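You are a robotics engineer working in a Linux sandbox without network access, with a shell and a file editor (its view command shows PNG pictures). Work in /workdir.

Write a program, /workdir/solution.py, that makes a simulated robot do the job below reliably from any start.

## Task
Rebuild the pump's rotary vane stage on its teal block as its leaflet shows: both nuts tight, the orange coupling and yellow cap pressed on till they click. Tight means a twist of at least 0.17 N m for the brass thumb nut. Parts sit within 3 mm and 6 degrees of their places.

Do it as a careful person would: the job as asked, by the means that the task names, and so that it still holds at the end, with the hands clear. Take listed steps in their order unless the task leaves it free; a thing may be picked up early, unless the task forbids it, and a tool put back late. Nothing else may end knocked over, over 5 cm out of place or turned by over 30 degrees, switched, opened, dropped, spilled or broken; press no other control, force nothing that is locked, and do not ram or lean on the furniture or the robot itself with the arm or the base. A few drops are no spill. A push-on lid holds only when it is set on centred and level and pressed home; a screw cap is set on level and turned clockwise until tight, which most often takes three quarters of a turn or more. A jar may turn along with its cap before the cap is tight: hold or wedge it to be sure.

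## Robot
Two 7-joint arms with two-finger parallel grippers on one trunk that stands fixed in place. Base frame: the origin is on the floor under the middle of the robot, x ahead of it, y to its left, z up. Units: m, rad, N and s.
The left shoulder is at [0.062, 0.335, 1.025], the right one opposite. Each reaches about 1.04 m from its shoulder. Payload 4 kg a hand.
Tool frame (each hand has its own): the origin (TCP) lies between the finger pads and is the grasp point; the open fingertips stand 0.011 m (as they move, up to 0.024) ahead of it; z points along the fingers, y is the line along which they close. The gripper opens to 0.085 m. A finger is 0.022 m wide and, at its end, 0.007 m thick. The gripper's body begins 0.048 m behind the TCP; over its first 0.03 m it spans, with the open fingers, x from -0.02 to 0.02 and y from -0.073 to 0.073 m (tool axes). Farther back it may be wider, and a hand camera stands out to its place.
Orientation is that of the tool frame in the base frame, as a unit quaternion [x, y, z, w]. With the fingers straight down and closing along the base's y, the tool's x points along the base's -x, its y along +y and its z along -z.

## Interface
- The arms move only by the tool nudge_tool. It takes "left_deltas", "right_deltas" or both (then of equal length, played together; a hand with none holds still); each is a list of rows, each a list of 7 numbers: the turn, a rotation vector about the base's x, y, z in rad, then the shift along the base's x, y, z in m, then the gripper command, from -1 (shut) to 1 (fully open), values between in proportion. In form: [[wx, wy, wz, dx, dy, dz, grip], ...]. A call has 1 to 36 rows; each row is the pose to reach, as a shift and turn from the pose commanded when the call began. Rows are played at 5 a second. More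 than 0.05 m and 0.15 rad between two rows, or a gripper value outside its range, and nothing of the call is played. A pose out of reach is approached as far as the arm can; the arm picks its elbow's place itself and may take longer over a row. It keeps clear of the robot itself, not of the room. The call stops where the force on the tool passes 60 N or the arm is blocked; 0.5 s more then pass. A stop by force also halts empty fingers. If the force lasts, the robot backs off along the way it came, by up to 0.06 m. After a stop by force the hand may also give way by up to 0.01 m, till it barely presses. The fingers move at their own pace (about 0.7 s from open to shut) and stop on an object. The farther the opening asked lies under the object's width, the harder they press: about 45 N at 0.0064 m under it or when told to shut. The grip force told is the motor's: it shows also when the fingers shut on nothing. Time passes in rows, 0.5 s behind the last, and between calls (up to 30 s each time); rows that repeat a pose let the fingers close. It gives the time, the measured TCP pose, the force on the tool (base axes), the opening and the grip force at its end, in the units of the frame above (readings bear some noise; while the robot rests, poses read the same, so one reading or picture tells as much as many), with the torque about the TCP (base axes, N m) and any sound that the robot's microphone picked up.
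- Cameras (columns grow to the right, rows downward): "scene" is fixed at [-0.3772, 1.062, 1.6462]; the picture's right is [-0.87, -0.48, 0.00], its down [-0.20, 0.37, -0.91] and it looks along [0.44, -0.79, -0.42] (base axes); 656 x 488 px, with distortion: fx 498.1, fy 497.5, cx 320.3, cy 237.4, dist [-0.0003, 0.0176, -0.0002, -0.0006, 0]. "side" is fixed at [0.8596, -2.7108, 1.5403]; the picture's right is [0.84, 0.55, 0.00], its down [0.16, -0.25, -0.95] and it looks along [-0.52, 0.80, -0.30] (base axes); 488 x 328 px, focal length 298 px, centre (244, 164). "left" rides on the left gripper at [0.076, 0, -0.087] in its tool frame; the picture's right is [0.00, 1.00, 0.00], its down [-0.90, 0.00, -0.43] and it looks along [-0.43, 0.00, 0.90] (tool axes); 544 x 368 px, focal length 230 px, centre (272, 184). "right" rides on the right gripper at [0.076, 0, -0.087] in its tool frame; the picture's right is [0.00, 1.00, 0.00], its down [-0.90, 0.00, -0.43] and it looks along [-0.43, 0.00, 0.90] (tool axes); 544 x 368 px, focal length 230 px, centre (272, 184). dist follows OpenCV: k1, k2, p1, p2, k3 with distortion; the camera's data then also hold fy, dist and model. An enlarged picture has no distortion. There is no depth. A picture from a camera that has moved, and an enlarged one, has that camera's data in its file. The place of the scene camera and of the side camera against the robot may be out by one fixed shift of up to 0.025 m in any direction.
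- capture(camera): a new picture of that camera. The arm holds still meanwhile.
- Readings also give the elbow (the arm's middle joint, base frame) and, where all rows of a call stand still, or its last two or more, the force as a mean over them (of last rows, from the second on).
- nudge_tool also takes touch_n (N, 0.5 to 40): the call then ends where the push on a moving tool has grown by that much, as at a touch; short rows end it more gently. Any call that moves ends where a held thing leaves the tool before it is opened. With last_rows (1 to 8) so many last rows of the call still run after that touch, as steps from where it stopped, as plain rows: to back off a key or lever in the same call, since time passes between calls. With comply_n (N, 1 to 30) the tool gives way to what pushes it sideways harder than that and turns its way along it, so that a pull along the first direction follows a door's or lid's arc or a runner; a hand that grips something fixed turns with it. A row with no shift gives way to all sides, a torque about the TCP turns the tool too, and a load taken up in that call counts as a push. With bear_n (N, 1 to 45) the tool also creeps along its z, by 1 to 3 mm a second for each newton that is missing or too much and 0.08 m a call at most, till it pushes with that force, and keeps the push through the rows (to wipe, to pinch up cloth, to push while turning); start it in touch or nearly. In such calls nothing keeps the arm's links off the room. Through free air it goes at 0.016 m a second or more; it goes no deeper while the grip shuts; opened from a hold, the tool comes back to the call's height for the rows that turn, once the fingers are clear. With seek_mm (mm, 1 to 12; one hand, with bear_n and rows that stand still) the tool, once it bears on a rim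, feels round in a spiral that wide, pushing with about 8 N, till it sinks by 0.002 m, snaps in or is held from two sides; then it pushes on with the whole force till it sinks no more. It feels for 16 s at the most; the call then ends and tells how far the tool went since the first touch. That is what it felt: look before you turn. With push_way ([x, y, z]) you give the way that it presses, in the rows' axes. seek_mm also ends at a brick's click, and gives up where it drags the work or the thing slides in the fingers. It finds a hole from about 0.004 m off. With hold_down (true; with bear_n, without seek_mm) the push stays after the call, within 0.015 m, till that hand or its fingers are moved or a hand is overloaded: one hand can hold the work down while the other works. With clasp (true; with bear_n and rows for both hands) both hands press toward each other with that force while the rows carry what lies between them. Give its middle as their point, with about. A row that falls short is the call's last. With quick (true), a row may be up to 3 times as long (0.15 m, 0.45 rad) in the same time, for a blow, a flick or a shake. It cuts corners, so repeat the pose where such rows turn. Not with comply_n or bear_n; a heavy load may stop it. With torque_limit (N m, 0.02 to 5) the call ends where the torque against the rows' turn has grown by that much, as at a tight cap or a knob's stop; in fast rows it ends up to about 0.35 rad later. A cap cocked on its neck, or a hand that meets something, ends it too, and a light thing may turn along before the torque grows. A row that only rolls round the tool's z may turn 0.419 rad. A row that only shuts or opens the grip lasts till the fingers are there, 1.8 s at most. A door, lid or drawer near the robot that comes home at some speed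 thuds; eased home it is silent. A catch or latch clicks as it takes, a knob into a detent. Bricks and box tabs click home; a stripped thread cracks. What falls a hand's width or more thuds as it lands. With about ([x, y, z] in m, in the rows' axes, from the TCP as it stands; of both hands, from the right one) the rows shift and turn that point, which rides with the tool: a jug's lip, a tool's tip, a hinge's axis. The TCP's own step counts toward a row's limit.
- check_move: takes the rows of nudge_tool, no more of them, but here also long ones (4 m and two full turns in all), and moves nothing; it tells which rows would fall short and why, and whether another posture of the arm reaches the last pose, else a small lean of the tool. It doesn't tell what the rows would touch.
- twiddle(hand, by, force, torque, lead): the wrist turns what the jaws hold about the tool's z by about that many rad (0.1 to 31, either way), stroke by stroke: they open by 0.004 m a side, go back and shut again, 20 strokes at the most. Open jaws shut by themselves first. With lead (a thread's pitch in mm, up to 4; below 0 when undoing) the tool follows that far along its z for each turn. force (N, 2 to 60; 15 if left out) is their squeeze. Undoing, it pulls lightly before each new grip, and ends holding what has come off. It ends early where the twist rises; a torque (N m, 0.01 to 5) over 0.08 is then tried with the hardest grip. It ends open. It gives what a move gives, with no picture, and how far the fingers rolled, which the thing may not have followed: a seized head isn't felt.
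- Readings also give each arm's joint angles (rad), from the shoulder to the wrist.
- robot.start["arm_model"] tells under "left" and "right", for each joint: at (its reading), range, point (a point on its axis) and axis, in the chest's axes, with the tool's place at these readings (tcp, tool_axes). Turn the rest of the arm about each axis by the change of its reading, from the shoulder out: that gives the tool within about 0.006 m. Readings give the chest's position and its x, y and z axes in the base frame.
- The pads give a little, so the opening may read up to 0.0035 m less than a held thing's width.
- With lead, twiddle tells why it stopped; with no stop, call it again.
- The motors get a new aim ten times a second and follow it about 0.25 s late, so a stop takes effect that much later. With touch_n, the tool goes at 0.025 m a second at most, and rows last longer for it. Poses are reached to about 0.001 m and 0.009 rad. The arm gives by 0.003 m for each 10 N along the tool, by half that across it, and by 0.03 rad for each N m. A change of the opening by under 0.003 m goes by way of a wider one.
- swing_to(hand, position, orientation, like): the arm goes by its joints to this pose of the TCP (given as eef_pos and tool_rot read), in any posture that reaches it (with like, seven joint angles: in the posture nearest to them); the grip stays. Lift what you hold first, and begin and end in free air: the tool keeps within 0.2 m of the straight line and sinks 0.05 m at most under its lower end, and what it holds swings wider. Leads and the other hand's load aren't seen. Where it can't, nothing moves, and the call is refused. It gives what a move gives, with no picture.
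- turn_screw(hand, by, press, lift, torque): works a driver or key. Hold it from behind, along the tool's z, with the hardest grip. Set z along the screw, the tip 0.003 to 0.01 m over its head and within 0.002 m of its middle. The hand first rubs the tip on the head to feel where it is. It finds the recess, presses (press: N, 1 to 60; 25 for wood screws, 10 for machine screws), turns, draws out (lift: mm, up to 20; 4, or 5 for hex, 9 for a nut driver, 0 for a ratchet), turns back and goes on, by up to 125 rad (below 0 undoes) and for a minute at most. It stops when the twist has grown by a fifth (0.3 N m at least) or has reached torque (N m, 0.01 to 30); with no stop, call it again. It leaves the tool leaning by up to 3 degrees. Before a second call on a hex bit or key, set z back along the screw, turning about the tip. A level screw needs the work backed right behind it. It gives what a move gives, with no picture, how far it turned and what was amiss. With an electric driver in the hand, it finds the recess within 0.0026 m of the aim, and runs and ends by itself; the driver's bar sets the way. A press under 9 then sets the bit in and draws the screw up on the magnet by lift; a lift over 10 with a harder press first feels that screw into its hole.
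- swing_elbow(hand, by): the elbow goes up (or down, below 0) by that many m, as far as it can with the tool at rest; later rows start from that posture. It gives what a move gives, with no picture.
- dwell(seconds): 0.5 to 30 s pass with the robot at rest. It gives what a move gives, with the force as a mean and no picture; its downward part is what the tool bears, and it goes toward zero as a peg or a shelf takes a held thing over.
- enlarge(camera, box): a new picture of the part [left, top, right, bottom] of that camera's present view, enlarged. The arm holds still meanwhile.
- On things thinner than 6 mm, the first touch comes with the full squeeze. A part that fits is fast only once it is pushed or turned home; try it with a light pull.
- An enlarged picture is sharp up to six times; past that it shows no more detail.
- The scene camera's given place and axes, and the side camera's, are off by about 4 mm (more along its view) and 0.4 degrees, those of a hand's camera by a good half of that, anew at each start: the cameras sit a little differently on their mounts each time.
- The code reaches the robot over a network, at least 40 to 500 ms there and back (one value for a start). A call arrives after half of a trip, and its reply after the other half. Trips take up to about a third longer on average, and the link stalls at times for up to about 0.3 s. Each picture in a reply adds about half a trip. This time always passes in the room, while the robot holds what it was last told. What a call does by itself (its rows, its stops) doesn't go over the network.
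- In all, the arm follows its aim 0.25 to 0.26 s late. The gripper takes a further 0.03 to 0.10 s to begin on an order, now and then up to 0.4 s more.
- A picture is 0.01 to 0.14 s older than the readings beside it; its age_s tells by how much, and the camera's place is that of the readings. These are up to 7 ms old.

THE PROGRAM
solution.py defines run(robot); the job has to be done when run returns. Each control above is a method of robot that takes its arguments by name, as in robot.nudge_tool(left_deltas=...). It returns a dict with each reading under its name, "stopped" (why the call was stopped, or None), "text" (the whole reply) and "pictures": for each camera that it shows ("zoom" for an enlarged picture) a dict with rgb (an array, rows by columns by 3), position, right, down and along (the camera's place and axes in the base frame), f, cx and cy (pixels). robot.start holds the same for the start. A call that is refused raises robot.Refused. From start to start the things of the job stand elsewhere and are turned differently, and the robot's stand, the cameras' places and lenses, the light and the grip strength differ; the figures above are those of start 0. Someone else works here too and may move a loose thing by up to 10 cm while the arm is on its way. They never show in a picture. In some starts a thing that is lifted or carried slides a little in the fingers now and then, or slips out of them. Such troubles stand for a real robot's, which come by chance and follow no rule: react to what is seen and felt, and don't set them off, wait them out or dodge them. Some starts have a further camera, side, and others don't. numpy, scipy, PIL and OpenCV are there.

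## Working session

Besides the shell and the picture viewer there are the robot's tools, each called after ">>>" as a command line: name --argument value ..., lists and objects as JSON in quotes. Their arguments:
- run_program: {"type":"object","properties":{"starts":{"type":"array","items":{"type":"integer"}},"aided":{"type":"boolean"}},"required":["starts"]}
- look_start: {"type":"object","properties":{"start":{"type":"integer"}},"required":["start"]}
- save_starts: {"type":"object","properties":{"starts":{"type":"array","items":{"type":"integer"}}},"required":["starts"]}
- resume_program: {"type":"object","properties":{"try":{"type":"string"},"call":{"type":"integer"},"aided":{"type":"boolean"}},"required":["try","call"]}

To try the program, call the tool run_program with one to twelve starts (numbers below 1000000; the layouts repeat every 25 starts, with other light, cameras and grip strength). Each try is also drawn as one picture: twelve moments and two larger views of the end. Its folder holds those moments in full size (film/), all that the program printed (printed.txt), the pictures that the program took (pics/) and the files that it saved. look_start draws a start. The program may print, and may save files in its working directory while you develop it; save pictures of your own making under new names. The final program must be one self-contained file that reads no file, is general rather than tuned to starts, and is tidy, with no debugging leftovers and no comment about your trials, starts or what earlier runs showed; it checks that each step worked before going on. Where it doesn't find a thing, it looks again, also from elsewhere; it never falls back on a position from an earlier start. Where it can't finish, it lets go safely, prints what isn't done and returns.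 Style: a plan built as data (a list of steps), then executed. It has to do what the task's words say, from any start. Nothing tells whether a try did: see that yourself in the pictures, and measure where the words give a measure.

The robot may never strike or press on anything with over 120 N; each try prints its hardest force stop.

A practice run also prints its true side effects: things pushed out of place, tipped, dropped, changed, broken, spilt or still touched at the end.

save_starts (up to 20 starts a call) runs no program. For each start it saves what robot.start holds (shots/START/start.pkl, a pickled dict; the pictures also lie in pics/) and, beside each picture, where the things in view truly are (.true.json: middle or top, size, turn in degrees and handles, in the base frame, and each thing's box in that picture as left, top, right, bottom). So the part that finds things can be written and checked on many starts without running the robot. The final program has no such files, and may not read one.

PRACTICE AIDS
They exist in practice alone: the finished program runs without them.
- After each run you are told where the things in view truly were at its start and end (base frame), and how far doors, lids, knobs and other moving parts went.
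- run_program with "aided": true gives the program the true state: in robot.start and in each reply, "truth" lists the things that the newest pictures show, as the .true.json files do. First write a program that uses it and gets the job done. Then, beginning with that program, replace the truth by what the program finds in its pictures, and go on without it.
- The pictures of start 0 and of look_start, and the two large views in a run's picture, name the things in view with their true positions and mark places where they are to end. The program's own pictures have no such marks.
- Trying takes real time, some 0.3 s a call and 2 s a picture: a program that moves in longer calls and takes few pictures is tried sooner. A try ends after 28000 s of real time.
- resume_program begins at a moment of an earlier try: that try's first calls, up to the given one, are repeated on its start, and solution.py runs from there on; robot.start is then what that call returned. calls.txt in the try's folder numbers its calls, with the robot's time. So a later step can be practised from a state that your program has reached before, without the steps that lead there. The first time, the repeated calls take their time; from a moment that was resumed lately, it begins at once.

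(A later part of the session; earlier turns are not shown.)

```bash
cd /workdir && cat src/30_vision.py
```

```text
# ---------------------------------------------------------------------------- seeing

def grain_of(image, blur):
    """Per pixel the direction of the edge there, as the cosine and sine of twice its angle."""
    across, down = (cv2.Scharr(image, -1, *order) / 32 for order in ((1, 0), (0, 1)))
    aa, dd, ad = (across ** 2).sum(2), (down ** 2).sum(2), (across * down).sum(2)
    faint = 16 + 4 * np.median(aa + dd)
    both = np.dstack([aa - dd, 2 * ad]) / (aa + dd + faint)[..., None]
    return cv2.GaussianBlur(both.astype(np.float32), (0, 0), blur)


def doubled(normals):
    x, y = normals.T
    return np.column_stack([x * x - y * y, 2 * x * y]).astype(np.float32)


class View:
    """One picture of a hand camera."""

    def __init__(self, picture, arm):
        self.arm, self.width = arm, arm.width
        self.rgb = cv2.GaussianBlur(np.asarray(picture["rgb"], np.float32), (0, 0), 0.7)
        self.size = np.array(self.rgb.shape[1::-1])
        self.f, self.centre = picture["f"], np.array([picture["cx"], picture["cy"]]) - 0.5
        told = frame(picture["position"])
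        axes = np.column_stack([picture[axis] for axis in ("right", "down", "along")])
        told[:3, :3] = Rotation.from_matrix(axes).as_matrix()
        self.tool = told @ inverse(CAMERA)
        self.grains = {}
        self.twin = None        # a picture of the same things from a little to one side

    @property
    def camera(self):
        return self.tool @ self.arm.mount

    @property
    def eye(self):
        return self.camera[:3, 3]

    def project(self, points, camera=None):
        seen = carry(inverse(self.camera if camera is None else camera), points)
        return seen[..., :2] / np.maximum(seen[..., 2:], 0.01) * self.f + self.centre

    def onto(self, pixels, height):
        """Where the sight lines through these pixels meet the level plane at this height."""
        rays = np.insert((pixels - self.centre) / self.f, 2, 1.0, axis=-1) @ self.camera[:3, :3].T
        return self.eye + rays * (height - self.eye[2]) / np.minimum(rays[..., 2:], -0.05)

    def pixel_size(self, point):
        return length(point - self.eye) / self.f

    def sample(self, image, pixels, how=cv2.INTER_LINEAR):
        return cv2.remap(image, np.asarray(pixels, np.float32), None, how)

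    def shows(self, points, others=(), margin=0.3 * MM):
        """Which points lie in the picture and behind neither the hand nor another thing."""
        pixels = self.project(points)
        shown = ((pixels > 3) & (pixels < self.size - 4)).all(1)
        back = inverse(self.tool)
        for piece in hand_pieces(round(self.width / MM))[:-1]:
            shown &= ~piece.hides(carry(back, points), carry(back, self.eye), max(0.5 * MM, margin / 3))
        for other in others:
            shown &= ~other.hides(points, self.eye, margin)
        return shown

    def edges(self, things, others=()):
        """The edges of these things that show: points, their pixels and the normals there."""
        found = []
        for thing in things:
            points, along = thing.kind.shape.edges(carry(inverse(thing.pose), self.eye))
            points, along = carry(thing.pose, points), along @ thing.pose[:3, :3].T
            shown = self.shows(points, [t for t in (*things, *others) if t is not thing])
            end_on = abs((unit(points - self.eye) * along).sum(1)) > 0.96
            found.append(np.hstack([points, along])[shown & ~end_on])
        points, along = np.hsplit(np.vstack(found), 2)
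        pixels = self.project(points)
        return points, pixels, unit(self.project(points + 1e-4 * along) - pixels)[:, ::-1] * (1, -1)

    def grain(self, blur):
        blur = max(0.5, round(2 * blur) / 2)
        if blur not in self.grains:
            self.grains[blur] = grain_of(self.rgb, blur)
        return self.grains[blur]

    @cached_property
    def hsv(self):
        """The picture's colours, with its prevailing grey taken as white."""
        few = self.rgb[::4, ::4].reshape(-1, 3)
        grey = few[(few.min(1) > 0.76 * few.max(1)) & (few.min(1) > 45) & (few.max(1) < 215)]
        white = np.median(grey, 0) if len(grey) > len(few) / 20 else np.full(3, 130, np.float32)
        hsv = cv2.cvtColor(self.rgb / white, cv2.COLOR_RGB2HSV)
        hsv[..., 0] = (hsv[..., 0] + 30) % 360 - 30
        return hsv

    def mask(self, colour):
        low, high = COLOURS[colour]
        return ((self.hsv >= low) & (self.hsv <= high)).all(2).astype(np.float32)

    def share(self, colour, points):
        """The share of these points at which the picture has this colour."""
        return float(self.sample(self.mask(colour), self.project(points)[None]).mean()) if len(points) else 0.0

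    def agreement(self, points, normals, shifts, step):
        """For each shift, how well the picture's edges run along the shifted model edges."""
        few = slice(None, None, max(1, len(points) // 110))
        turn = self.camera[:3, :3]
        seen = ((points[few] - self.eye) @ turn).astype(np.float32) + (shifts @ turn).astype(np.float32)[:, None]
        pixels = seen[..., :2] / seen[..., 2:] * np.float32(self.f) + self.centre.astype(np.float32)
        grain = self.grain(0.45 * step / self.pixel_size(points.mean(0)))
        wanted = doubled(normals[few])
        return self.sample(grain, pixels).reshape(len(shifts), -1) @ wanted.ravel() / len(wanted)

    def nearest_edges(self, pixels, normals, reach):
        """For each pixel the offset along its normal to the nearest clear edge, and if there is one."""
        steps = np.arange(-reach - 1, reach + 1.01, 0.5)
        line = pixels[:, None] + steps[:, None] * normals[:, None]
        beside = (normals[:, ::-1] * (1, -1))[:, None]
        left, middle, right = (self.sample(self.rgb, line + k * beside, cv2.INTER_CUBIC) for k in (-1, 0, 1))
        shade = (left + middle + right) / 3
        rise = length(shade[:, 2:] - shade[:, :-2])
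        before, here, after = rise[:, :-2], rise[:, 1:-1], rise[:, 2:]
        steps, askew = steps[2:-2], length(right - left)[:, 2:-2] / 2
        crest = (here >= before) & (here > after) & (here > 3.5) & (askew < 0.5 * here)
        best = (crest * np.minimum(here, 20) * np.exp(-(steps / reach) ** 2)).argmax(1)
        pick = np.arange(len(best)), best
        bend = np.minimum(before[pick] - 2 * here[pick] + after[pick], -1e-6)
        return steps[best] + np.clip(0.25 * (before[pick] - after[pick]) / bend, -0.5, 0.5), crest[pick]

    def match(self, points, pixels, normals, reach):
        """Pairs the picture's edges near the model's with the model edge nearest to each."""
        offsets, found = self.nearest_edges(pixels, normals, reach)
        hits = (pixels + offsets[:, None] * normals)[found]
        near = np.column_stack([np.flatnonzero(found), cKDTree(pixels).query(hits, 4)[1]])
        gaps = abs(((hits[:, None] - pixels[near]) * normals[near]).sum(2))
        alike = abs((normals[near] * normals[found][:, None]).sum(2)) > 0.95
        own = near[np.arange(len(near)), np.where(alike, gaps, np.inf).argmin(1)]
        return points[own], hits, normals[own]


@dataclass
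class Fit:
    """The motion that takes things from where they were thought to be to where they show."""
    motion: np.ndarray
    quality: float = 0.0        # the share of their visible edges that the pictures bear out


def moved(things, motion):
    return [Thing(thing.kind, motion @ thing.pose) for thing in things]


def about(point, shift=(0, 0, 0), turn=(0, 0, 0)):
    return frame(point + shift, turn) @ frame(-point)


def search(things, view, others, reach, turns=((0, 0, 0),), axes=np.eye(3)[:2]):
    """The best of a grid of shifts along two axes and of some turns, as a motion."""
    pivot = things[0].middle
    step = max(reach / 14, 1.5 * view.pixel_size(pivot))
    line = np.arange(-np.ceil(reach / step), np.ceil(reach / step) + 1) * step
    shifts = np.array(list(product(line, line))) @ axes
    best = (-1.0, np.eye(4))
    for turn in turns:
        points, _, normals = view.edges(moved(things, about(pivot, turn=turn)), others)
        if len(points) >= 12:
            scores = view.agreement(points, normals, shifts, step) * (1 - 0.1 * length(shifts) / reach)
            if scores.max() > best[0]:
                best = scores.max(), about(pivot, shifts[scores.argmax()], turn)
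    return best[1]


def refine(things, views, others, motion, slack, axes=np.eye(3), reaches=(6, 4, 3, 2, 2)):
    """Fits things that move as one. slack is how far they may shift and turn along these axes."""
    pivot = things[0].middle
    basis = np.kron(np.eye(2), axes) * slack
    for reach in reaches:
        pairs = []
        for view in views:
            edges = view.edges(moved(things, motion), others)
            if len(edges[0]) >= 12:
                points, hits, normals = view.match(*edges, reach)
                pairs.append((view, carry(inverse(motion), points), hits, normals))
        if not pairs:
            return Fit(motion)
        for _ in range(3):
            middle = carry(motion, pivot)
            gone = np.linalg.pinv(basis) @ np.r_[middle - pivot, turn_between(np.eye(4), motion)]
            normal, pull = np.eye(6), -gone
            for view, points, hits, normals in pairs:
                points = carry(motion, points)
                seen = carry(inverse(view.camera), points)
                miss = ((hits - view.project(points)) * normals).sum(1)
                way = np.column_stack([normals, -(normals * seen[:, :2]).sum(1) / seen[:, 2]])
                way = way * view.f / seen[:, 2:] @ view.camera[:3, :3].T
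                slopes = np.hstack([way, np.cross(points - middle, way)]) @ basis
                weighted = slopes.T * 0.2 / (1 + (4 * miss / reach) ** 2)
                normal, pull = normal + weighted @ slopes, pull + weighted @ miss
            change = basis @ np.linalg.solve(normal, pull)
            motion = about(middle, change[:3], change[3:]) @ motion
    return Fit(motion, support(moved(things, motion), views[-1], others))


def support(things, view, others=()):
    """The share of the things' visible edges that have an edge of the picture on them."""
    _, pixels, normals = view.edges(things, others)
    if len(pixels) < 12:
        return 0.0
    return float(view.nearest_edges(pixels, normals, 1.5)[1].mean())


def spins(span, step):
    count = int(np.ceil(span / step))
    return [(0, 0, angle) for angle in np.linspace(-span, span, 2 * count + 1)]


def fit_level(things, view, others, reach, span, sink=0.0):
    """Fits things that stand level and may be shifted by reach, turned by span and higher or lower by sink."""
    first = things[0]
    turning = first.kind.period or abs(first.pose[2, 2]) < 0.99
    step = max(reach / 14, 1.5 * view.pixel_size(first.middle))
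    motion = search(things, view, others, reach, spins(span if turning else 0, 1.5 * step / first.kind.shape.radius))
    return refine(things, [view], others, motion, np.array([0.01, 0.01, sink, 0, 0, 0.2 if turning else 0]))


def fit_askew(thing, views, others):
    """Fits a thing that may lie tilted and higher or lower than thought; gives its pose."""
    ghost, radius = Thing(thing.kind, thing.pose), thing.kind.shape.radius
    if len(views) > 1:
        ray = unit(views[0].eye - ghost.middle)
        ghost.pose = search([ghost], views[1], others, 0.02, axes=np.array([ray, 0.15 * np.cross(ray, UP)])) @ ghost.pose
    angles = np.arange(-6, 7) * (5 if radius > 0.03 else 7) * DEG
    for view, axis in product(views, (0, 1, 2) if thing.kind.period else (0, 1)):
        ghost.pose = search([ghost], view, others, 0.004, np.outer(angles, ghost.pose[:3, axis])) @ ghost.pose
    slack = np.array([0.01, 0.01, 0.01, 0.2, 0.2, 0.2 if thing.kind.period else 0])
    return refine([ghost], views, others, np.eye(4), slack, ghost.pose[:3, :3], (10, 8, 6, 4, 3, 2, 2)).motion @ ghost.pose


def landed(thing, eye, others):
    """The thing's pose, brought toward eye till it is out of the things on which it then lies."""
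    cloud, ray = thing.cloud, unit(eye - thing.middle)
    near = [other for other in others
            if length(np.cross(other.middle - eye, ray)) < other.kind.shape.radius + thing.kind.shape.radius]
    for way in np.arange(0, 0.11, 0.002):
        if not any(other.outside(cloud + way * ray).min() < -2 * MM for other in near):
            return frame(way * ray) @ thing.pose
    return thing.pose


def tint(thing, view, others):
    """From 0 to 1: how well the picture has the thing's colour and its red dot."""
    kind, worth = thing.kind, 1.0
    if kind.colour:
        points = view.edges([thing], others)[0]
        worth *= min(1.0, view.share(kind.colour, 0.8 * points + 0.2 * points.sum(0) / max(len(points), 1)) / 0.45)
    if kind.dot:
        worth *= 0.6 + 0.4 * min(1.0, 2 * view.share("red", carry(thing.pose, loop(circle(2, *kind.dot[:2], 8), kind.dot[2]))))
    return worth


def likeness(thing, view, others):
    return support([thing], view, others) * tint(thing, view, others)


def evidence(thing, view, others):
    """The number of the thing's edge points that the picture bears out, beyond what chance would give."""
    return len(view.edges([thing], others)[0]) * (likeness(thing, view, others) - 0.6)


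def sweep(kind, rest, view, level, count):
    """Poses at which the picture, laid flat, shows the outline of a thing that rests so on this level."""
    points, along = kind.shape.edges(carry(inverse(rest), 0.25 * UP))
    points, along = carry(rest, points), along @ rest[:3, :3].T
    height = np.median(points[:, 2])
    flat = (abs(points[:, 2] - height) < 8 * MM) & (abs(along[:, 2]) < 0.9)
    footprint = view.onto(view.size * np.array([[0.5, 0.4], [0, 0], [1, 0], [0, 1], [1, 1]]), level + height)
    step = max(view.pixel_size(footprint[0]), kind.shape.radius / 35, 0.8 * MM)
    low, high = (footprint[0] + np.clip(end - footprint[0], -0.5, 0.5) for end in (footprint.min(0), footprint.max(0)))
    grid = np.dstack(np.meshgrid(np.arange(low[0], high[0], step), np.arange(low[1], high[1], step), level + height))
    pixels = view.project(grid)
    inside = ((pixels > 0) & (pixels < view.size - 1)).all(2).astype(np.float32)
    grain = cv2.split(grain_of(view.sample(view.rgb, pixels), 0.7) * cv2.erode(inside, np.ones((7, 7)))[..., None])
    paint = view.sample(view.mask(kind.colour), pixels) if kind.colour else inside
    half = int(length(points[:, :2]).max() / step) + 2
    period = kind.period if abs(rest[2, 2]) > 0.99 else 2 * np.pi
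    best, turns = np.zeros_like(inside), np.zeros_like(inside)
    for turn in np.arange(0, period or 0.01, 2.2 / half):
        cells = np.round(carry(yawed(turn), points[flat])[:, :2] / step).astype(np.int32) + half
        edges, face = np.zeros((2 * half + 1, 2 * half + 1, 2), np.float32), np.zeros((2 * half + 1,) * 2, np.float32)
        np.add.at(edges, (cells[:, 1], cells[:, 0]), -doubled(unit(carry(yawed(turn), along[flat])[:, :2])) / len(cells))
        cv2.fillConvexPoly(face, cv2.convexHull(cells), 1.0)
        score = 0.1 + sum(cv2.filter2D(g, -1, e) for g, e in zip(grain, cv2.split(edges)))
        score *= np.minimum(1, 2 * cv2.filter2D(paint, -1, face / face.sum()))
        turns[score > best], best = turn, np.maximum(score, best)
    poses = []
    while len(poses) < count and best.max() > 0.2:
        row, column = np.unravel_index(best.argmax(), best.shape)
        poses.append(yawed(turns[row, column], (*grid[row, column, :2], level)) @ rest)
        cv2.circle(best, (int(column), int(row)), half, 0.0, -1)
    return poses


def solve_mount(views, poses, mount):
    """The camera's place on the hand and the block's pose, from views that each show the block."""
    pairs = []
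    for view, (things, others) in zip(views, poses):
        points, hits, normals = view.match(*view.edges(things, others), 2)
        pairs.append((view, carry(inverse(things[0].pose), points), hits, normals))
    first = poses[0][0][0].pose

    def unpack(x):
        return mount @ frame(x[:3] * MM, x[3:6] * MM), first @ yawed(x[9] * MM, x[6:9] * MM)

    def misses(x):
        place, block = unpack(x)
        return np.concatenate([((hits - view.project(carry(block, points), view.tool @ place)) * normals).sum(1)
                               for view, points, hits, normals in pairs] + [x[:6] / 4])

    result = least_squares(misses, np.zeros(10), loss="soft_l1", f_scale=0.4)
    return unpack(result.x)
```

```bash
cd /workdir && cat src/40_arm.py src/70_plan.py
```

```text
# ---------------------------------------------------------------------------- moving

UPPER_ARM, FOREARM, WRIST_TO_TCP = 0.4208, 0.3144, 0.3095
LONGEST_SPAN, SHORTEST_SPAN, MOST_TWIST = 0.731, 0.28, 145 * DEG
FINGERS_DOWN = frame(turn=(np.pi, 0, 0))


def pointing(heading, lean=0.0):
    """Fingers down with the camera on the side of heading, the fingertips leant that way."""
    return yawed(heading) @ frame(turn=(0, -lean, 0)) @ FINGERS_DOWN


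def heading_of(pose):
    return bearing(pose[:3, 1]) + np.pi / 2


class Arm:
    """One arm with its gripper and camera.

    Poses are those that the camera's pictures tell; the arm's own readings are shifted to agree
    with them. The joints come to rest in small steps, so aim averages over nearby resting poses.
    """

    def __init__(self, robot, side):
        self.robot, self.side, self.reply = robot, side, robot.start
        self.sign = 1 if side == "left" else -1
        joints = robot.start["arm_model"][side]["point"]
        self.shoulder = np.array(robot.start["chest position"]) + (*joints[0][:2], joints[1][2])
        self.lens = robot.start["pictures"][side]
        self.mount, self.calibrated, self.parked = CAMERA, False, False
        self.bias, self.opening, self.clicks = np.zeros(3), WIDEST, 0
        self.load, self.hold = None, None       # the thing that it holds, and its pose in the tool frame
        self.aim, self.rests = self.pose, 1

    def reading(self, name):
        return np.array(self.reply[f"{self.side}_{name}"], float)

    @property
    def pose(self):
        return frame(self.reading("eef_pos") + self.bias, Rotation.from_quat(self.reading("tool_rot")).as_rotvec())

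    @property
    def width(self):
        return float(np.clip(self.reading("width"), 0, WIDEST))

    @property
    def force(self):
        return self.reading("contact_force")

    # -- what it can reach

    def to_wrist(self, pose):
        return pose[:3, 3] - WRIST_TO_TCP * pose[:3, 2] - self.shoulder

    def twist(self, pose):
        """The hand's heading against the arm's; the last joint is in mid range at 0."""
        return wrap(heading_of(pose) - bearing(self.to_wrist(pose)))

    def strain(self, pose):
        """How awkward this pose is with the elbow up: about 0 when easy, infinite out of reach."""
        wrist = self.to_wrist(pose)
        span, twist = np.sqrt(wrist @ wrist), abs(self.twist(pose))
        if not (np.hypot(*wrist[:2]) > SHORTEST_SPAN and span < LONGEST_SPAN and twist < MOST_TWIST):
            return np.inf
        out = wrist / span
        along = (UPPER_ARM ** 2 - FOREARM ** 2 + span ** 2) / (2 * span)
        elbow = along * out + np.sqrt(UPPER_ARM ** 2 - along ** 2) * unit(UP - out[2] * out)
        forearm, level = (wrist - elbow) / FOREARM, unit(wrist * (1, 1, 0))
        under = forearm[2] * level - (forearm @ level) * UP
        if forearm @ pose[:3, 2] < np.cos(110 * DEG) or under @ pose[:3, 2] < 0.15:
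            return np.inf
        stretch = max(0, 15 * (span - 0.69), 200 * (span - 0.72), 15 * (0.4 - span))
        return 0.3 * (twist / MOST_TWIST) ** 2 + (twist / MOST_TWIST) ** 8 + stretch

    def effort(self, pose):
        """The strain of coming down to this pose from a little above it."""
        return max(self.strain(pose), self.strain(raised(pose, 0.055)))

    def drawn_in(self, pose):
        """The pose, shifted level by as much as it takes to bring it into reach."""
        wrist = self.to_wrist(pose)
        out, most = length(wrist[:2]), np.sqrt(max(LONGEST_SPAN ** 2 - wrist[2] ** 2, 0.1))
        return frame(wrist * (1, 1, 0) * (np.clip(out, SHORTEST_SPAN - 0.02, most) / out - 1)) @ pose

    def hang(self, *poses):
        """How far the hand and its load reach below the TCP in these poses and between them."""
        corners = [piece.corners for piece in hand_pieces(0)]
        corners += [carry(self.hold, self.load.kind.shape.corners)] if self.load else []
        return max((np.vstack(corners) @ -pose[2, :3]).max() for pose in (FINGERS_DOWN, *poses))

    # -- motions

    def call(self, control, **arguments):
        try:
            self.reply = getattr(self.robot, control)(**arguments)
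        except self.robot.Refused as refusal:
            raise Trouble(f"the {self.side} arm refused {control}: {refusal}") from refusal
        self.clicks += any(sound in str(self.reply.get("heard")) for sound in ("snap", "click"))
        if self.load:
            self.load.pose = self.pose @ self.hold
            if self.width < 2 * MM or "left the tool" in str(self.reply["stopped"]):
                load, self.load = self.load, None
                self.rebase()
                raise Gone(load, "has slipped out of the fingers")
        return self.reply

    def play(self, poses, free=True, **options):
        """Runs through these poses in one call; tells whether it got to the end."""
        start, goal, grip = self.aim, poses[-1], 2 * self.opening / WIDEST - 1
        rows = [[*map(float, (*turn_between(start, pose), *(pose - start)[:3, 3], grip))] for pose in poses]
        reply = self.call("nudge_tool", **{f"{self.side}_deltas": rows}, **options)
        if "out of reach" in reply["text"]:
            self.rebase()
            raise Trouble(f"the {self.side} arm fell short of a pose")
        way = (goal - start)[:3, 3]
        if reply["stopped"] and "row's line" in reply["text"] and length(way) > 0:
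            self.aim = frame(unit(way) * (unit(way) @ (self.pose - goal)[:3, 3])) @ goal
        elif reply["stopped"] or "bear_n" in options or "comply_n" in options:
            self.rebase()
        else:
            self.aim = goal
            if free:
                far = length(way) > 0.06 or length(turn_between(start, goal)) > 0.15
                self.rests = 1 if far else min(self.rests + 1, 5)
                self.aim = about(goal[:3, 3], (self.pose - goal)[:3, 3] / self.rests,
                                 turn_between(goal, self.pose) / min(self.rests, 2)) @ goal
        return not reply["stopped"]

    def rebase(self):
        self.aim, self.rests = self.pose, 1

    def line(self, goal, stride):
        """Poses straight from the present aim to goal, at most stride apart."""
        start = self.aim
        way, turn = (goal - start)[:3, 3], turn_between(start, goal)
        count = int(np.clip(np.ceil(max(length(way) / stride, length(turn) / 0.08)), 1, 36))
        return [about(start[:3, 3], way * k / count, turn * k / count) @ start for k in range(1, count + 1)]

    def shift(self, goal, stride=0.015, free=True):
        if not self.play(self.line(goal, stride), free):
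            raise Trouble(f"the {self.side} hand was stopped: {self.reply['stopped']}")

    def feel(self, goal, force, stride=0.002):
        """Goes straight toward goal till the push grows by force; tells whether it got there."""
        return self.play(self.line(goal, stride), False, touch_n=force)

    def swing(self, start, goal, twist):
        """Close poses from start to goal that turn the way the last joint allows and stay in reach."""
        sweep = wrap(bearing(self.to_wrist(goal)) - bearing(self.to_wrist(start))) + self.twist(goal) - twist
        lean = turn_between(start, yawed(-sweep) @ goal)
        poses = []
        for share in np.linspace(0, 1, 241)[1:]:
            pose = yawed(sweep * share) @ frame(turn=lean * share) @ start
            pose[:3, 3] = start[:3, 3] + share * (goal - start)[:3, 3]
            poses.append(self.drawn_in(pose))
        return poses

    def travel(self, goal, height, stride=0.04):
        """Goes up to at least this height of the TCP, across, and down to goal; if stopped, it goes back."""
        start = self.aim
        joint = -self.sign * self.reading("joint angles")[6]
        twist = joint + wrap(self.twist(start) - joint)
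        over = [raised(pose, max(0, height - pose[2, 3])) for pose in (start, goal)]
        legs = [self.swing(start, over[0], self.twist(start)), self.swing(*over, twist),
                self.swing(over[1], goal, self.twist(goal))]
        rows = [start]
        for leg in legs:
            gaps = [max(length((b - a)[:3, 3]) / stride, np.linalg.norm((b - a)[:3, :3]) / 0.19)
                    for a, b in zip([rows[-1]] + leg, leg)]
            way = np.cumsum(gaps)
            if way[-1] > 0.02:
                pace = np.cumsum([0.4] + [1] * int(way[-1] + 0.1) + [0.4, 0.15])
                rows += [leg[min(k, len(leg) - 1)] for k in np.searchsorted(way, pace / pace[-1] * way[-1])]
        rows, self.parked = [start] + rows[1:-1] + [goal], False
        for first in range(1, len(rows), 22):
            if not self.play(rows[first:first + 22], first + 22 >= len(rows)):
                why = self.reply["stopped"]
                passed = int(np.argmin([np.linalg.norm(row - self.pose) for row in rows]))
                self.play(self.line(rows[max(passed - 1, 0)], 0.02) + rows[:passed][::-1][:5])
                raise Trouble(f"the {self.side} hand was stopped: {why}")
            self.rests = 0 if first + 22 < len(rows) else self.rests

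    def grip(self, opening):
        self.opening = float(np.clip(opening, 0, WIDEST))
        self.play([self.aim], False)

    # -- pictures

    def view(self, points=None):
        """A picture, enlarged to hold these points if any are given."""
        if points is None:
            picture = self.robot.capture(camera=self.side)["pictures"][self.side]
        else:
            seen = carry(inverse(self.pose @ self.mount), points)
            size = np.array(self.lens["rgb"].shape[1::-1])
            pixels = seen[:, :2] / np.maximum(seen[:, 2:], 0.01) * self.lens["f"] + size / 2
            low, high = np.clip(pixels.min(0), 0, size), np.clip(pixels.max(0), 0, size)
            half = size / 2 * np.clip(((high - low) / size).max(), 0.2, 1)
            middle = np.clip((low + high) / 2, half, size - half)
            box = [int(round(edge)) for edge in (*(middle - half), *(middle + half))]
            picture = self.robot.enlarge(camera=self.side, box=box)["pictures"]["zoom"]
        view = View(picture, self)
        self.bias = view.tool[:3, 3] - self.reading("eef_pos")
        if self.load:
            self.load.pose = view.tool @ self.hold
        return view

    def close_up(self, things, margin):
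        corners = np.vstack([thing.corners for thing in things])
        return self.view(np.vstack([corners + (x, y, 0) for x in (-margin, margin) for y in (-margin, margin)]))

    def vantage(self, point, distance, twist=0.0, sight=0.0, lean=0.0):
        """A pose that has point this far from the camera, sight off the tool's axis toward the
        fingers. The hand leans outward by lean, or by as much more as it needs to get there."""
        away = bearing(point - self.shoulder)
        for more in np.r_[0:50:5, -5:-30:-5] * DEG:
            pose = yawed(away) @ frame(turn=(0, -lean - more, 0)) @ pointing(twist)
            ahead = CAMERA[:3, 3] + distance * np.array([-np.sin(sight), 0, np.cos(sight)])
            pose[:3, 3] = point - pose[:3, :3] @ ahead
            if self.strain(pose) < 1.5:
                return pose
        return None


# ---------------------------------------------------------------------------- the plan

@dataclass
class Step:
    words: str
    kind: Kind
    base: Kind              # the thing against which its seat is given
    seat: tuple             # mm
    entry: float            # mm above the seat at which the part first meets its guide
    short: float = 0.0      # mm above the seat at which the setting-on ends
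    slides_home: bool = False   # once in its guide, it goes home by its own weight
    fasten: Callable = None


PLAN = [
    Step("stator over the studs", STATOR, BLOCK, (0, 0, 24), entry=45),
    Step("rotor into the stator", ROTOR, BLOCK, (0, SHAFT, 12), entry=41),
    Step("first vane into its slot", VANE, ROTOR, (14.3, 0, 12), entry=28, short=16, slides_home=True),
    Step("second vane into its slot", VANE, ROTOR, (-14.3, 0, 12), entry=28, short=16, slides_home=True),
    Step("cover on, red dot to red dot", COVER, BLOCK, (0, 0, 52), entry=32),
    Step("first nut on and tight", NUT, BLOCK, (STUD, 0, 60), entry=9, short=6, fasten=Fitter.screw_tight),
    Step("second nut on and tight", NUT, BLOCK, (-STUD, 0, 60), entry=9, short=6, fasten=Fitter.screw_tight),
    Step("coupling pressed on the shaft", COUPLING, BLOCK, (0, SHAFT, 73), entry=11, short=1,
         fasten=Fitter.press_till_click),
    Step("strainer into IN", STRAINER, BLOCK, (-PORT, 0, 8), entry=16, slides_home=True),
    Step("poppet into OUT", POPPET, BLOCK, (PORT, 0, 26), entry=11, short=1, slides_home=True),
    Step("cap pressed on over the poppet", CAP, BLOCK, (PORT, 0, 24), entry=24, short=1,
         fasten=Fitter.press_till_click),
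]


def run(robot):
    fitter, remaining = Fitter(robot, PLAN), list(PLAN)
    try:
        fitter.prepare()
        while remaining:
            fitter.perform(remaining[0])
            print(f"Done: {remaining.pop(0).words}")
    except Trouble as trouble:
        print(f"Gave up: {trouble}")
        print("Not done: " + "; ".join(step.words for step in remaining))
    for arm in fitter.bench.arms:
        with suppress(Trouble):
            fitter.bench.park(arm)
```

```bash
cd /workdir && cat src/50_bench.py
```

```text
# ---------------------------------------------------------------------------- finding things

GOOD_FIT, FAIR_FIT = 0.7, 0.6                       # to find a thing, and to see it where it is expected
BENCH_HEIGHTS = (0.75, 0.80, 0.70, 0.85, 0.65)      # where the block is sought till the table is measured
HEADROOM = 0.11                                     # above the table, for all that is carried across it
# Where to look, against the block: x, y, the hand's twist (degrees), the camera's distance.
LOOKOUTS = ((0, 0, 0, 0.43), (0.15, -0.12, 0, 0.4), (-0.16, 0, 0, 0.4), (0, 0, 70, 0.3), (0, 0.2, -40, 0.43),
            (0, 0, -70, 0.3), (-0.1, -0.34, -40, 0.43))


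def seat(x, y, z):
    return frame(np.array([x, y, z]) * MM)


class Bench:
    """Where the things are, as far as the hand cameras have shown it."""

    def __init__(self, robot, kinds):
        self.arms = [Arm(robot, side) for side in ("left", "right")]
        self.block, self.stand = Thing(BLOCK), Thing(STAND)
        self.things = [self.block, self.stand]
        self.things += [Thing(kind) for kind in sorted(kinds, key=lambda kind: -kind.shape.radius)]
        self.table = BENCH_HEIGHTS[0]
        self.ground = []                    # points at which things were seen to stand on the table
        self.mirages = []                   # what looked like a part from afar and was none from close by
        self.clutter = np.zeros((0, 3))     # points of the table at which something unknown showed

    @property
    def assembly(self):
        return [self.block] + [thing for thing in self.things if thing.fitted]

    def known(self, *but):
        return [thing for thing in self.things if thing.pose is not None and thing not in but]

    def loose(self, kind):
        return [thing for thing in self.things if thing.kind is kind and not thing.fitted]

    @staticmethod
    def move(things, motion):
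        for thing in things:
            thing.pose = motion @ thing.pose

    def settle(self, thing):
        """A thing that is all but on the table is on it."""
        gap = thing.corners[:, 2].min() - self.table
        thing.pose = raised(thing.pose, -gap if gap < 5 * MM else 0)

    # -- getting about

    def park(self, arm):
        if not arm.parked:
            away = arm.sign * 35 * DEG
            place = arm.shoulder + (0.34 * np.cos(away), 0.34 * np.sin(away), 0.03)
            arm.travel(frame(place) @ pointing(away), self.table + 0.25)
            arm.parked = True

    def go_over(self, arm, goal):
        """Takes the hand to goal, or as far above it as keeps it clear of everything on the table."""
        for other in self.arms:
            if other is not arm:
                self.park(other)
        height = self.table + HEADROOM + arm.hang(arm.aim, goal)
        arm.travel(arm.drawn_in(raised(goal, max(0, height - goal[2, 3]))), height, 0.03 if arm.load else 0.04)

    def nearest_arms(self, point):
        return sorted(self.arms, key=lambda arm: abs(length((point - arm.shoulder)[:2]) - 0.5) + 0.12 * arm.parked)

    def visit(self, point, distance, twist=0.0, sight=15 * DEG, lean=0.0, arms=None):
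        """Takes a camera to where it sees point; gives its arm, or None if none gets there."""
        for arm in arms or self.nearest_arms(point):
            pose = arm.vantage(point, distance, twist, sight, lean)
            if pose is not None:
                arm.opening = arm.opening if arm.load else WIDEST
                self.go_over(arm, pose)
                return arm
        return None

    def tour(self, thing, arms):
        """Takes a camera to one side of the thing after another, those from which most of it shows first."""
        others, sides, visited = self.known(thing), [], []
        points = thing.corners[thing.corners[:, 2] > thing.middle[2]] + 0.5 * MM * UP
        for rank, arm in enumerate(arms):
            for twist in np.arange(-125, 126, 25) * DEG:
                pose = arm.vantage(thing.middle, 0.23, twist, 26 * DEG)
                if pose is not None:
                    eye = carry(pose, CAMERA[:3, 3])
                    ray = unit(eye - thing.middle)
                    hidden = np.any([other.hides(points, eye) for other in others], axis=0).mean()
                    slant = abs(ray @ thing.pose[:3, 1]) if thing.kind is VANE else length(ray[:2])
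                    cost = 3 * hidden + 3 * abs(slant - 0.45) + 0.6 * rank + 0.1 * abs(twist - arm.twist(arm.aim))
                    sides.append((cost, arm, pose, ray))
        for _, arm, pose, ray in sorted(sides, key=lambda side: side[0]):
            if all(length(ray - other) > 0.4 for other in visited):
                visited.append(ray)
                arm.opening = WIDEST
                self.go_over(arm, pose)
                yield arm

    def overviews(self, centre, hints=()):
        """Pictures of the table, first where hints point and then all round centre. Each has a twin."""
        lookouts = [(*(hint - centre)[:2], 0, 0.33) for hint in hints] + list(LOOKOUTS)
        for x, y, twist, distance in lookouts:
            point = np.array([centre[0] + x, centre[1] + y, self.table])
            arm = self.visit(point, distance, twist * DEG, 19 * DEG, 15 * DEG)
            if arm:
                twin = arm.view()
                aside = [arm.drawn_in(frame(side * arm.aim[:3, 1] * (1, 1, 0)) @ arm.aim) for side in (-0.06, 0.06)]
                arm.shift(min(aside, key=lambda pose: length(pose[:2, 3])), 0.02)
                view = arm.view()
                view.twin = twin
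                yield view

    # -- looking

    def refit(self, arm, things, reach, span):
        """Takes a close look at things that move as one; tells whether they showed about where they were."""
        view, others = arm.close_up(things, reach + 3 * MM), self.known(*things)
        fit = fit_level(things, view, others, min(reach, 3 * MM), min(span, 3 * DEG))
        if fit.quality < 0.8 and reach > 3 * MM:
            wider = fit_level(things, view, others, reach, span)
            fit = wider if wider.quality > fit.quality + 0.05 else fit
        if fit.quality >= FAIR_FIT:
            self.move(things, fit.motion)
        return fit.quality >= FAIR_FIT

    def explained(self, ghost, view, others):
        """Tells whether something that could be mistaken for this thing is known to be in the same line of sight."""
        rivals = [(other.middle, other.kind.shape.radius) for other in others + self.mirages
                  if other.kind not in (BLOCK, STAND) and (other.kind.colour or not other.fitted)]
        rivals += [(carry(self.block.pose, BOSS), 0.012)] if ghost.kind in (NUT, CAP, POPPET) else []
        ray = unit(ghost.middle - view.eye)
        return any(length(np.cross(middle - view.eye, ray)) < 0.6 * min(radius, ghost.kind.shape.radius)
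                   for middle, radius in rivals)

    def judge(self, thing, pose, view, others, reach, sink):
        """How well the thing shows near this pose, either way round, and where."""
        kind, verdicts = thing.kind, []
        riders = moved(self.assembly[1:], inverse(thing.pose)) if thing is self.block and thing.pose is not None else []
        lying = abs(pose[2, 2]) < 0.7
        span = 15 * DEG if lying else 90 * DEG if kind is ROTOR else 5 * DEG
        for flip in (0, np.pi) if kind.dot or lying else (0,):
            guess = about(carry(pose, kind.shape.middle), turn=flip * UP) @ pose
            things = moved([Thing(kind, np.eye(4))] + riders, guess)
            fit = fit_level(things, view, others, reach, span, sink)
            first, *rest = moved(things, fit.motion)
            fair = (view.shows(first.corners).mean() > 0.8 or view.arm.load) and not self.explained(first, view, others)
            verdicts.append((fit.quality * tint(first, view, others + rest) if fair else 0.0, first.pose))
        return max(verdicts, key=lambda verdict: verdict[0])

    def guesses(self, thing, view, others, sink):
        """Poses at which the thing may be, each with the fit that it takes to be sure of it.

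        It may be where it last was, in the stand, or where the picture suggests. The latter has
        to show in the picture's twin as well, which the leaflet's drawings do not.
        """
        kind = thing.kind
        if thing.pose is not None:
            yield thing.pose, FAIR_FIT
        if self.stand in others:
            yield from ((self.stand.pose @ seat(*berth), FAIR_FIT) for berth in kind.berths)
        falls = (UPRIGHT,) if thing.last_seen is None else (UPRIGHT, *kind.falls)
        for level in BENCH_HEIGHTS if self.block.pose is None else [self.table]:
            poses = [landed(Thing(kind, pose), view.eye, others)
                     for fall in falls for pose in sweep(kind, kind.rest(fall), view, level, 12)]
            verdicts = [self.judge(thing, pose, view, others, 0.012, sink) for pose in poses
                        if thing is self.block or length(pose[:3, 3] - self.block.middle) < 0.55]
            if thing is not self.block:
                verdicts = [(min(merit, 1.2 * likeness(Thing(kind, pose), view.twin, others)), pose) for merit, pose in verdicts]
            verdicts.sort(key=lambda verdict: -verdict[0])
            yield from ((pose, GOOD_FIT) for merit, pose in verdicts[:4] if merit > 0.45)

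    def spot(self, thing, view, others):
        """Looks for the thing in an overview and in enlargements of it; tells whether it was found."""
        kind, astray = thing.kind, thing.last_seen is not None
        sink = 0.03 if self.block.pose is None else 2 * MM * astray
        for guess, enough in self.guesses(thing, view, others, sink):
            if view.shows(Thing(kind, guess).corners).mean() < (0.3 if view.arm.load else 0.8):
                continue
            close = view.arm.close_up([Thing(kind, guess)], 0.012)
            merit, pose = self.judge(thing, guess, close, others, 0.008, sink)
            if astray and 0.2 < merit < enough:
                pose, enough = fit_askew(Thing(kind, pose), [close], others), GOOD_FIT
                merit = likeness(Thing(kind, pose), close, others)
            if merit >= enough:
                if thing is self.block and thing.pose is not None:
                    self.move(self.assembly, pose @ inverse(thing.pose))
                thing.pose = pose
                self.ground += [] if astray else [thing.middle[:2]]
                return True
        return False

    def find_block(self):
        hands = np.mean([arm.pose[:3, 3] for arm in self.arms], axis=0) + (0.08, 0, 0)
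        for view in self.overviews(hands if self.block.pose is None else self.block.middle):
            if self.spot(self.block, view, []):
                self.table = self.block.pose[2, 3]
                return
        raise Trouble("the teal block does not show from anywhere")

    def check_block(self, arm):
        """Makes sure of the block's place from where the hand is, or else from elsewhere; tells whether it stayed."""
        if self.refit(arm, self.assembly, 0.005, 1.5 * DEG):
            return True
        if not self.spot(self.block, arm.view(), [arm.load] if arm.load else []):
            self.find_block()
        return False

    def calibrate(self, arm):
        """Finds how the camera sits on the hand from pictures of the block taken from several sides."""
        sides = [(-90, 0, 10, 0.25), (-45, 25, 22, 0.3), (0, 0, 0, 0.2), (45, -15, 20, 0.25), (90, 0, 10, 0.22)]
        views, sightings = [], []
        for twist, lean, sight, distance in sides[::-1] if arm.twist(arm.aim) > 0 else sides:
            if self.visit(self.block.middle, distance, twist * DEG, sight * DEG, lean * DEG, [arm]):
                view, others = arm.close_up(self.assembly, 0.012), self.known(*self.assembly)
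                fit = fit_level(self.assembly, view, others, 0.014, 2 * DEG, 6 * MM)
                if fit.quality < 0.55:
                    self.find_block()
                    raise Trouble("the block is no longer where it was")
                views.append(view)
                sightings.append((moved(self.assembly, fit.motion), others))
        if len(views) >= 3:
            arm.mount, pose = solve_mount(views, sightings, arm.mount)
            self.move(self.assembly, pose @ inverse(self.block.pose))
            self.table = pose[2, 3]
        arm.calibrated = True

    def survey(self, kinds):
        """Looks anew for all that is loose, till things of these kinds are found; gives those that are not."""
        sure, missing = [], kinds
        hints = [thing.last_seen for thing in self.things if thing.pose is None and thing.last_seen is not None]
        for view in self.overviews(self.block.middle, hints):
            for thing in sorted(self.things, key=lambda thing: thing.last_seen is not None):
                if thing in sure:
                    continue
                if self.spot(thing, view, sure) or thing is self.block:
                    sure += self.assembly if thing is self.block else [thing]
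                elif thing.pose is not None and view.shows(thing.corners).mean() > 0.8:
                    thing.lose()
            self.note_clutter(view)
            missing = list(Counter(kinds) - Counter(thing.kind for thing in sure if not thing.fitted))
            if not missing:
                break
        else:
            self.mirages.clear()
        for thing in sure:
            if thing.last_seen is not None and not thing.fitted:
                self.examine(thing)
        return missing

    def examine(self, thing):
        """Finds from close by, and from two sides, how a thing lies that had gone astray."""
        kind, others = thing.kind, self.known(thing)
        arm = self.nearest_arms(thing.middle)[0]
        if not arm.calibrated:
            self.calibrate(arm)
        views = [arm.close_up([thing], 0.02) for _ in islice(self.tour(thing, [arm]), 2)]
        if not views:
            return
        level = thing.corners[:, 2].min()
        guesses = [pose for fall in (UPRIGHT, *kind.falls) for pose in sweep(kind, kind.rest(fall), views[0], level, 1)]
        verdicts = []
        for guess in (thing.pose, *guesses):
            ghost = Thing(kind, self.judge(thing, guess, views[0], others, 0.008, 2 * MM)[1])
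            flat = refine([ghost], views, others, np.eye(4), np.array([0.01, 0.01, 0.003, 0, 0, 0.1])).motion @ ghost.pose
            for pose, favour in ((flat, 1.15), (fit_askew(ghost, views, others), 1.0)):
                verdicts.append((favour * sum(evidence(Thing(kind, pose), view, others) for view in views), pose))
        worth, pose = max(verdicts, key=lambda verdict: verdict[0])
        if worth > 0:
            thing.pose, thing.last_seen = pose, None
            self.settle(thing)
        else:
            self.mirages.append(Thing(kind, thing.pose))
            thing.pose = None

    def note_clutter(self, view):
        busy = length(view.grain(1.0))[::3, ::3] > 0.45
        points = view.onto(3.0 * np.argwhere(busy)[:, ::-1], self.table)
        points = points[(length(points - self.block.middle) < 0.6) & view.shows(points, self.known(), 0.012)]
        kept = self.clutter[~view.shows(self.clutter)] if len(self.clutter) else self.clutter
        self.clutter = np.vstack([kept, points])

    # -- room for the hand

    def clearance(self, but):
        """A function that tells by how much the hand, in a pose and opened so far, clears all but one thing."""
        things = self.known(but)
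        cloud = np.vstack([thing.cloud for thing in things])

        def gap(tool, opening):
            pieces = hand_pieces(round(opening / MM))
            points = carry(inverse(tool), cloud[length(cloud - tool[:3, 3]) < 0.17])
            corners = carry(tool, np.vstack([piece.corners for piece in pieces]))
            gaps = [piece.outside(points).min(initial=1.0) for piece in pieces]
            gaps += [thing.outside(corners).min() for thing in things
                     if length(thing.middle - tool[:3, 3]) < thing.kind.shape.radius + 0.17]
            return min(*gaps, corners[:, 2].min() - self.table + MM)
        return gap

    def risk(self, tool, opening):
        """A cost for the hand being low over something of unknown height."""
        near = self.clutter[length((self.clutter - tool[:3, 3])[:, :2]) < 0.17]
        for height, cost in ((0.025, 3.0), (0.07, 1.0), (0.135, 0.25)):
            points = carry(inverse(tool), near + height * UP)
            if sum((piece.outside(points) < 4 * MM).sum() for piece in hand_pieces(round(opening / MM))) > 2:
                return cost
        return 0.0

    def free_spots(self, thing, arm):
        """Bare points of the table, between places where things stood, at which the arm works well."""
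        ground = np.array(self.ground)
        spots = np.vstack([(share * ground[:, None] + (1 - share) * ground).reshape(-1, 2) for share in (0.5, 0.25)])
        spots = np.insert(np.unique(np.round(spots / 0.015) * 0.015, axis=0), 2, self.table, axis=1)
        taken = np.vstack([self.clutter] + [other.cloud for other in self.known(thing)])
        room = cKDTree(taken[:, :2]).query(spots[:, :2])[0] - thing.kind.shape.radius
        room[np.any([t.outside(spots + 5 * MM * UP) < 0 for t in self.known(thing)], axis=0)] = 0
        awkward = np.maximum(0, abs(length((spots - arm.shoulder)[:, :2]) - 0.53) - 0.08)
        cost = 20 * np.maximum(0, 0.05 - room) + 8 * awkward + length(spots - thing.middle)
        return [spots[k] for k in np.argsort(cost) if room[k] > 0.02][:3]
```

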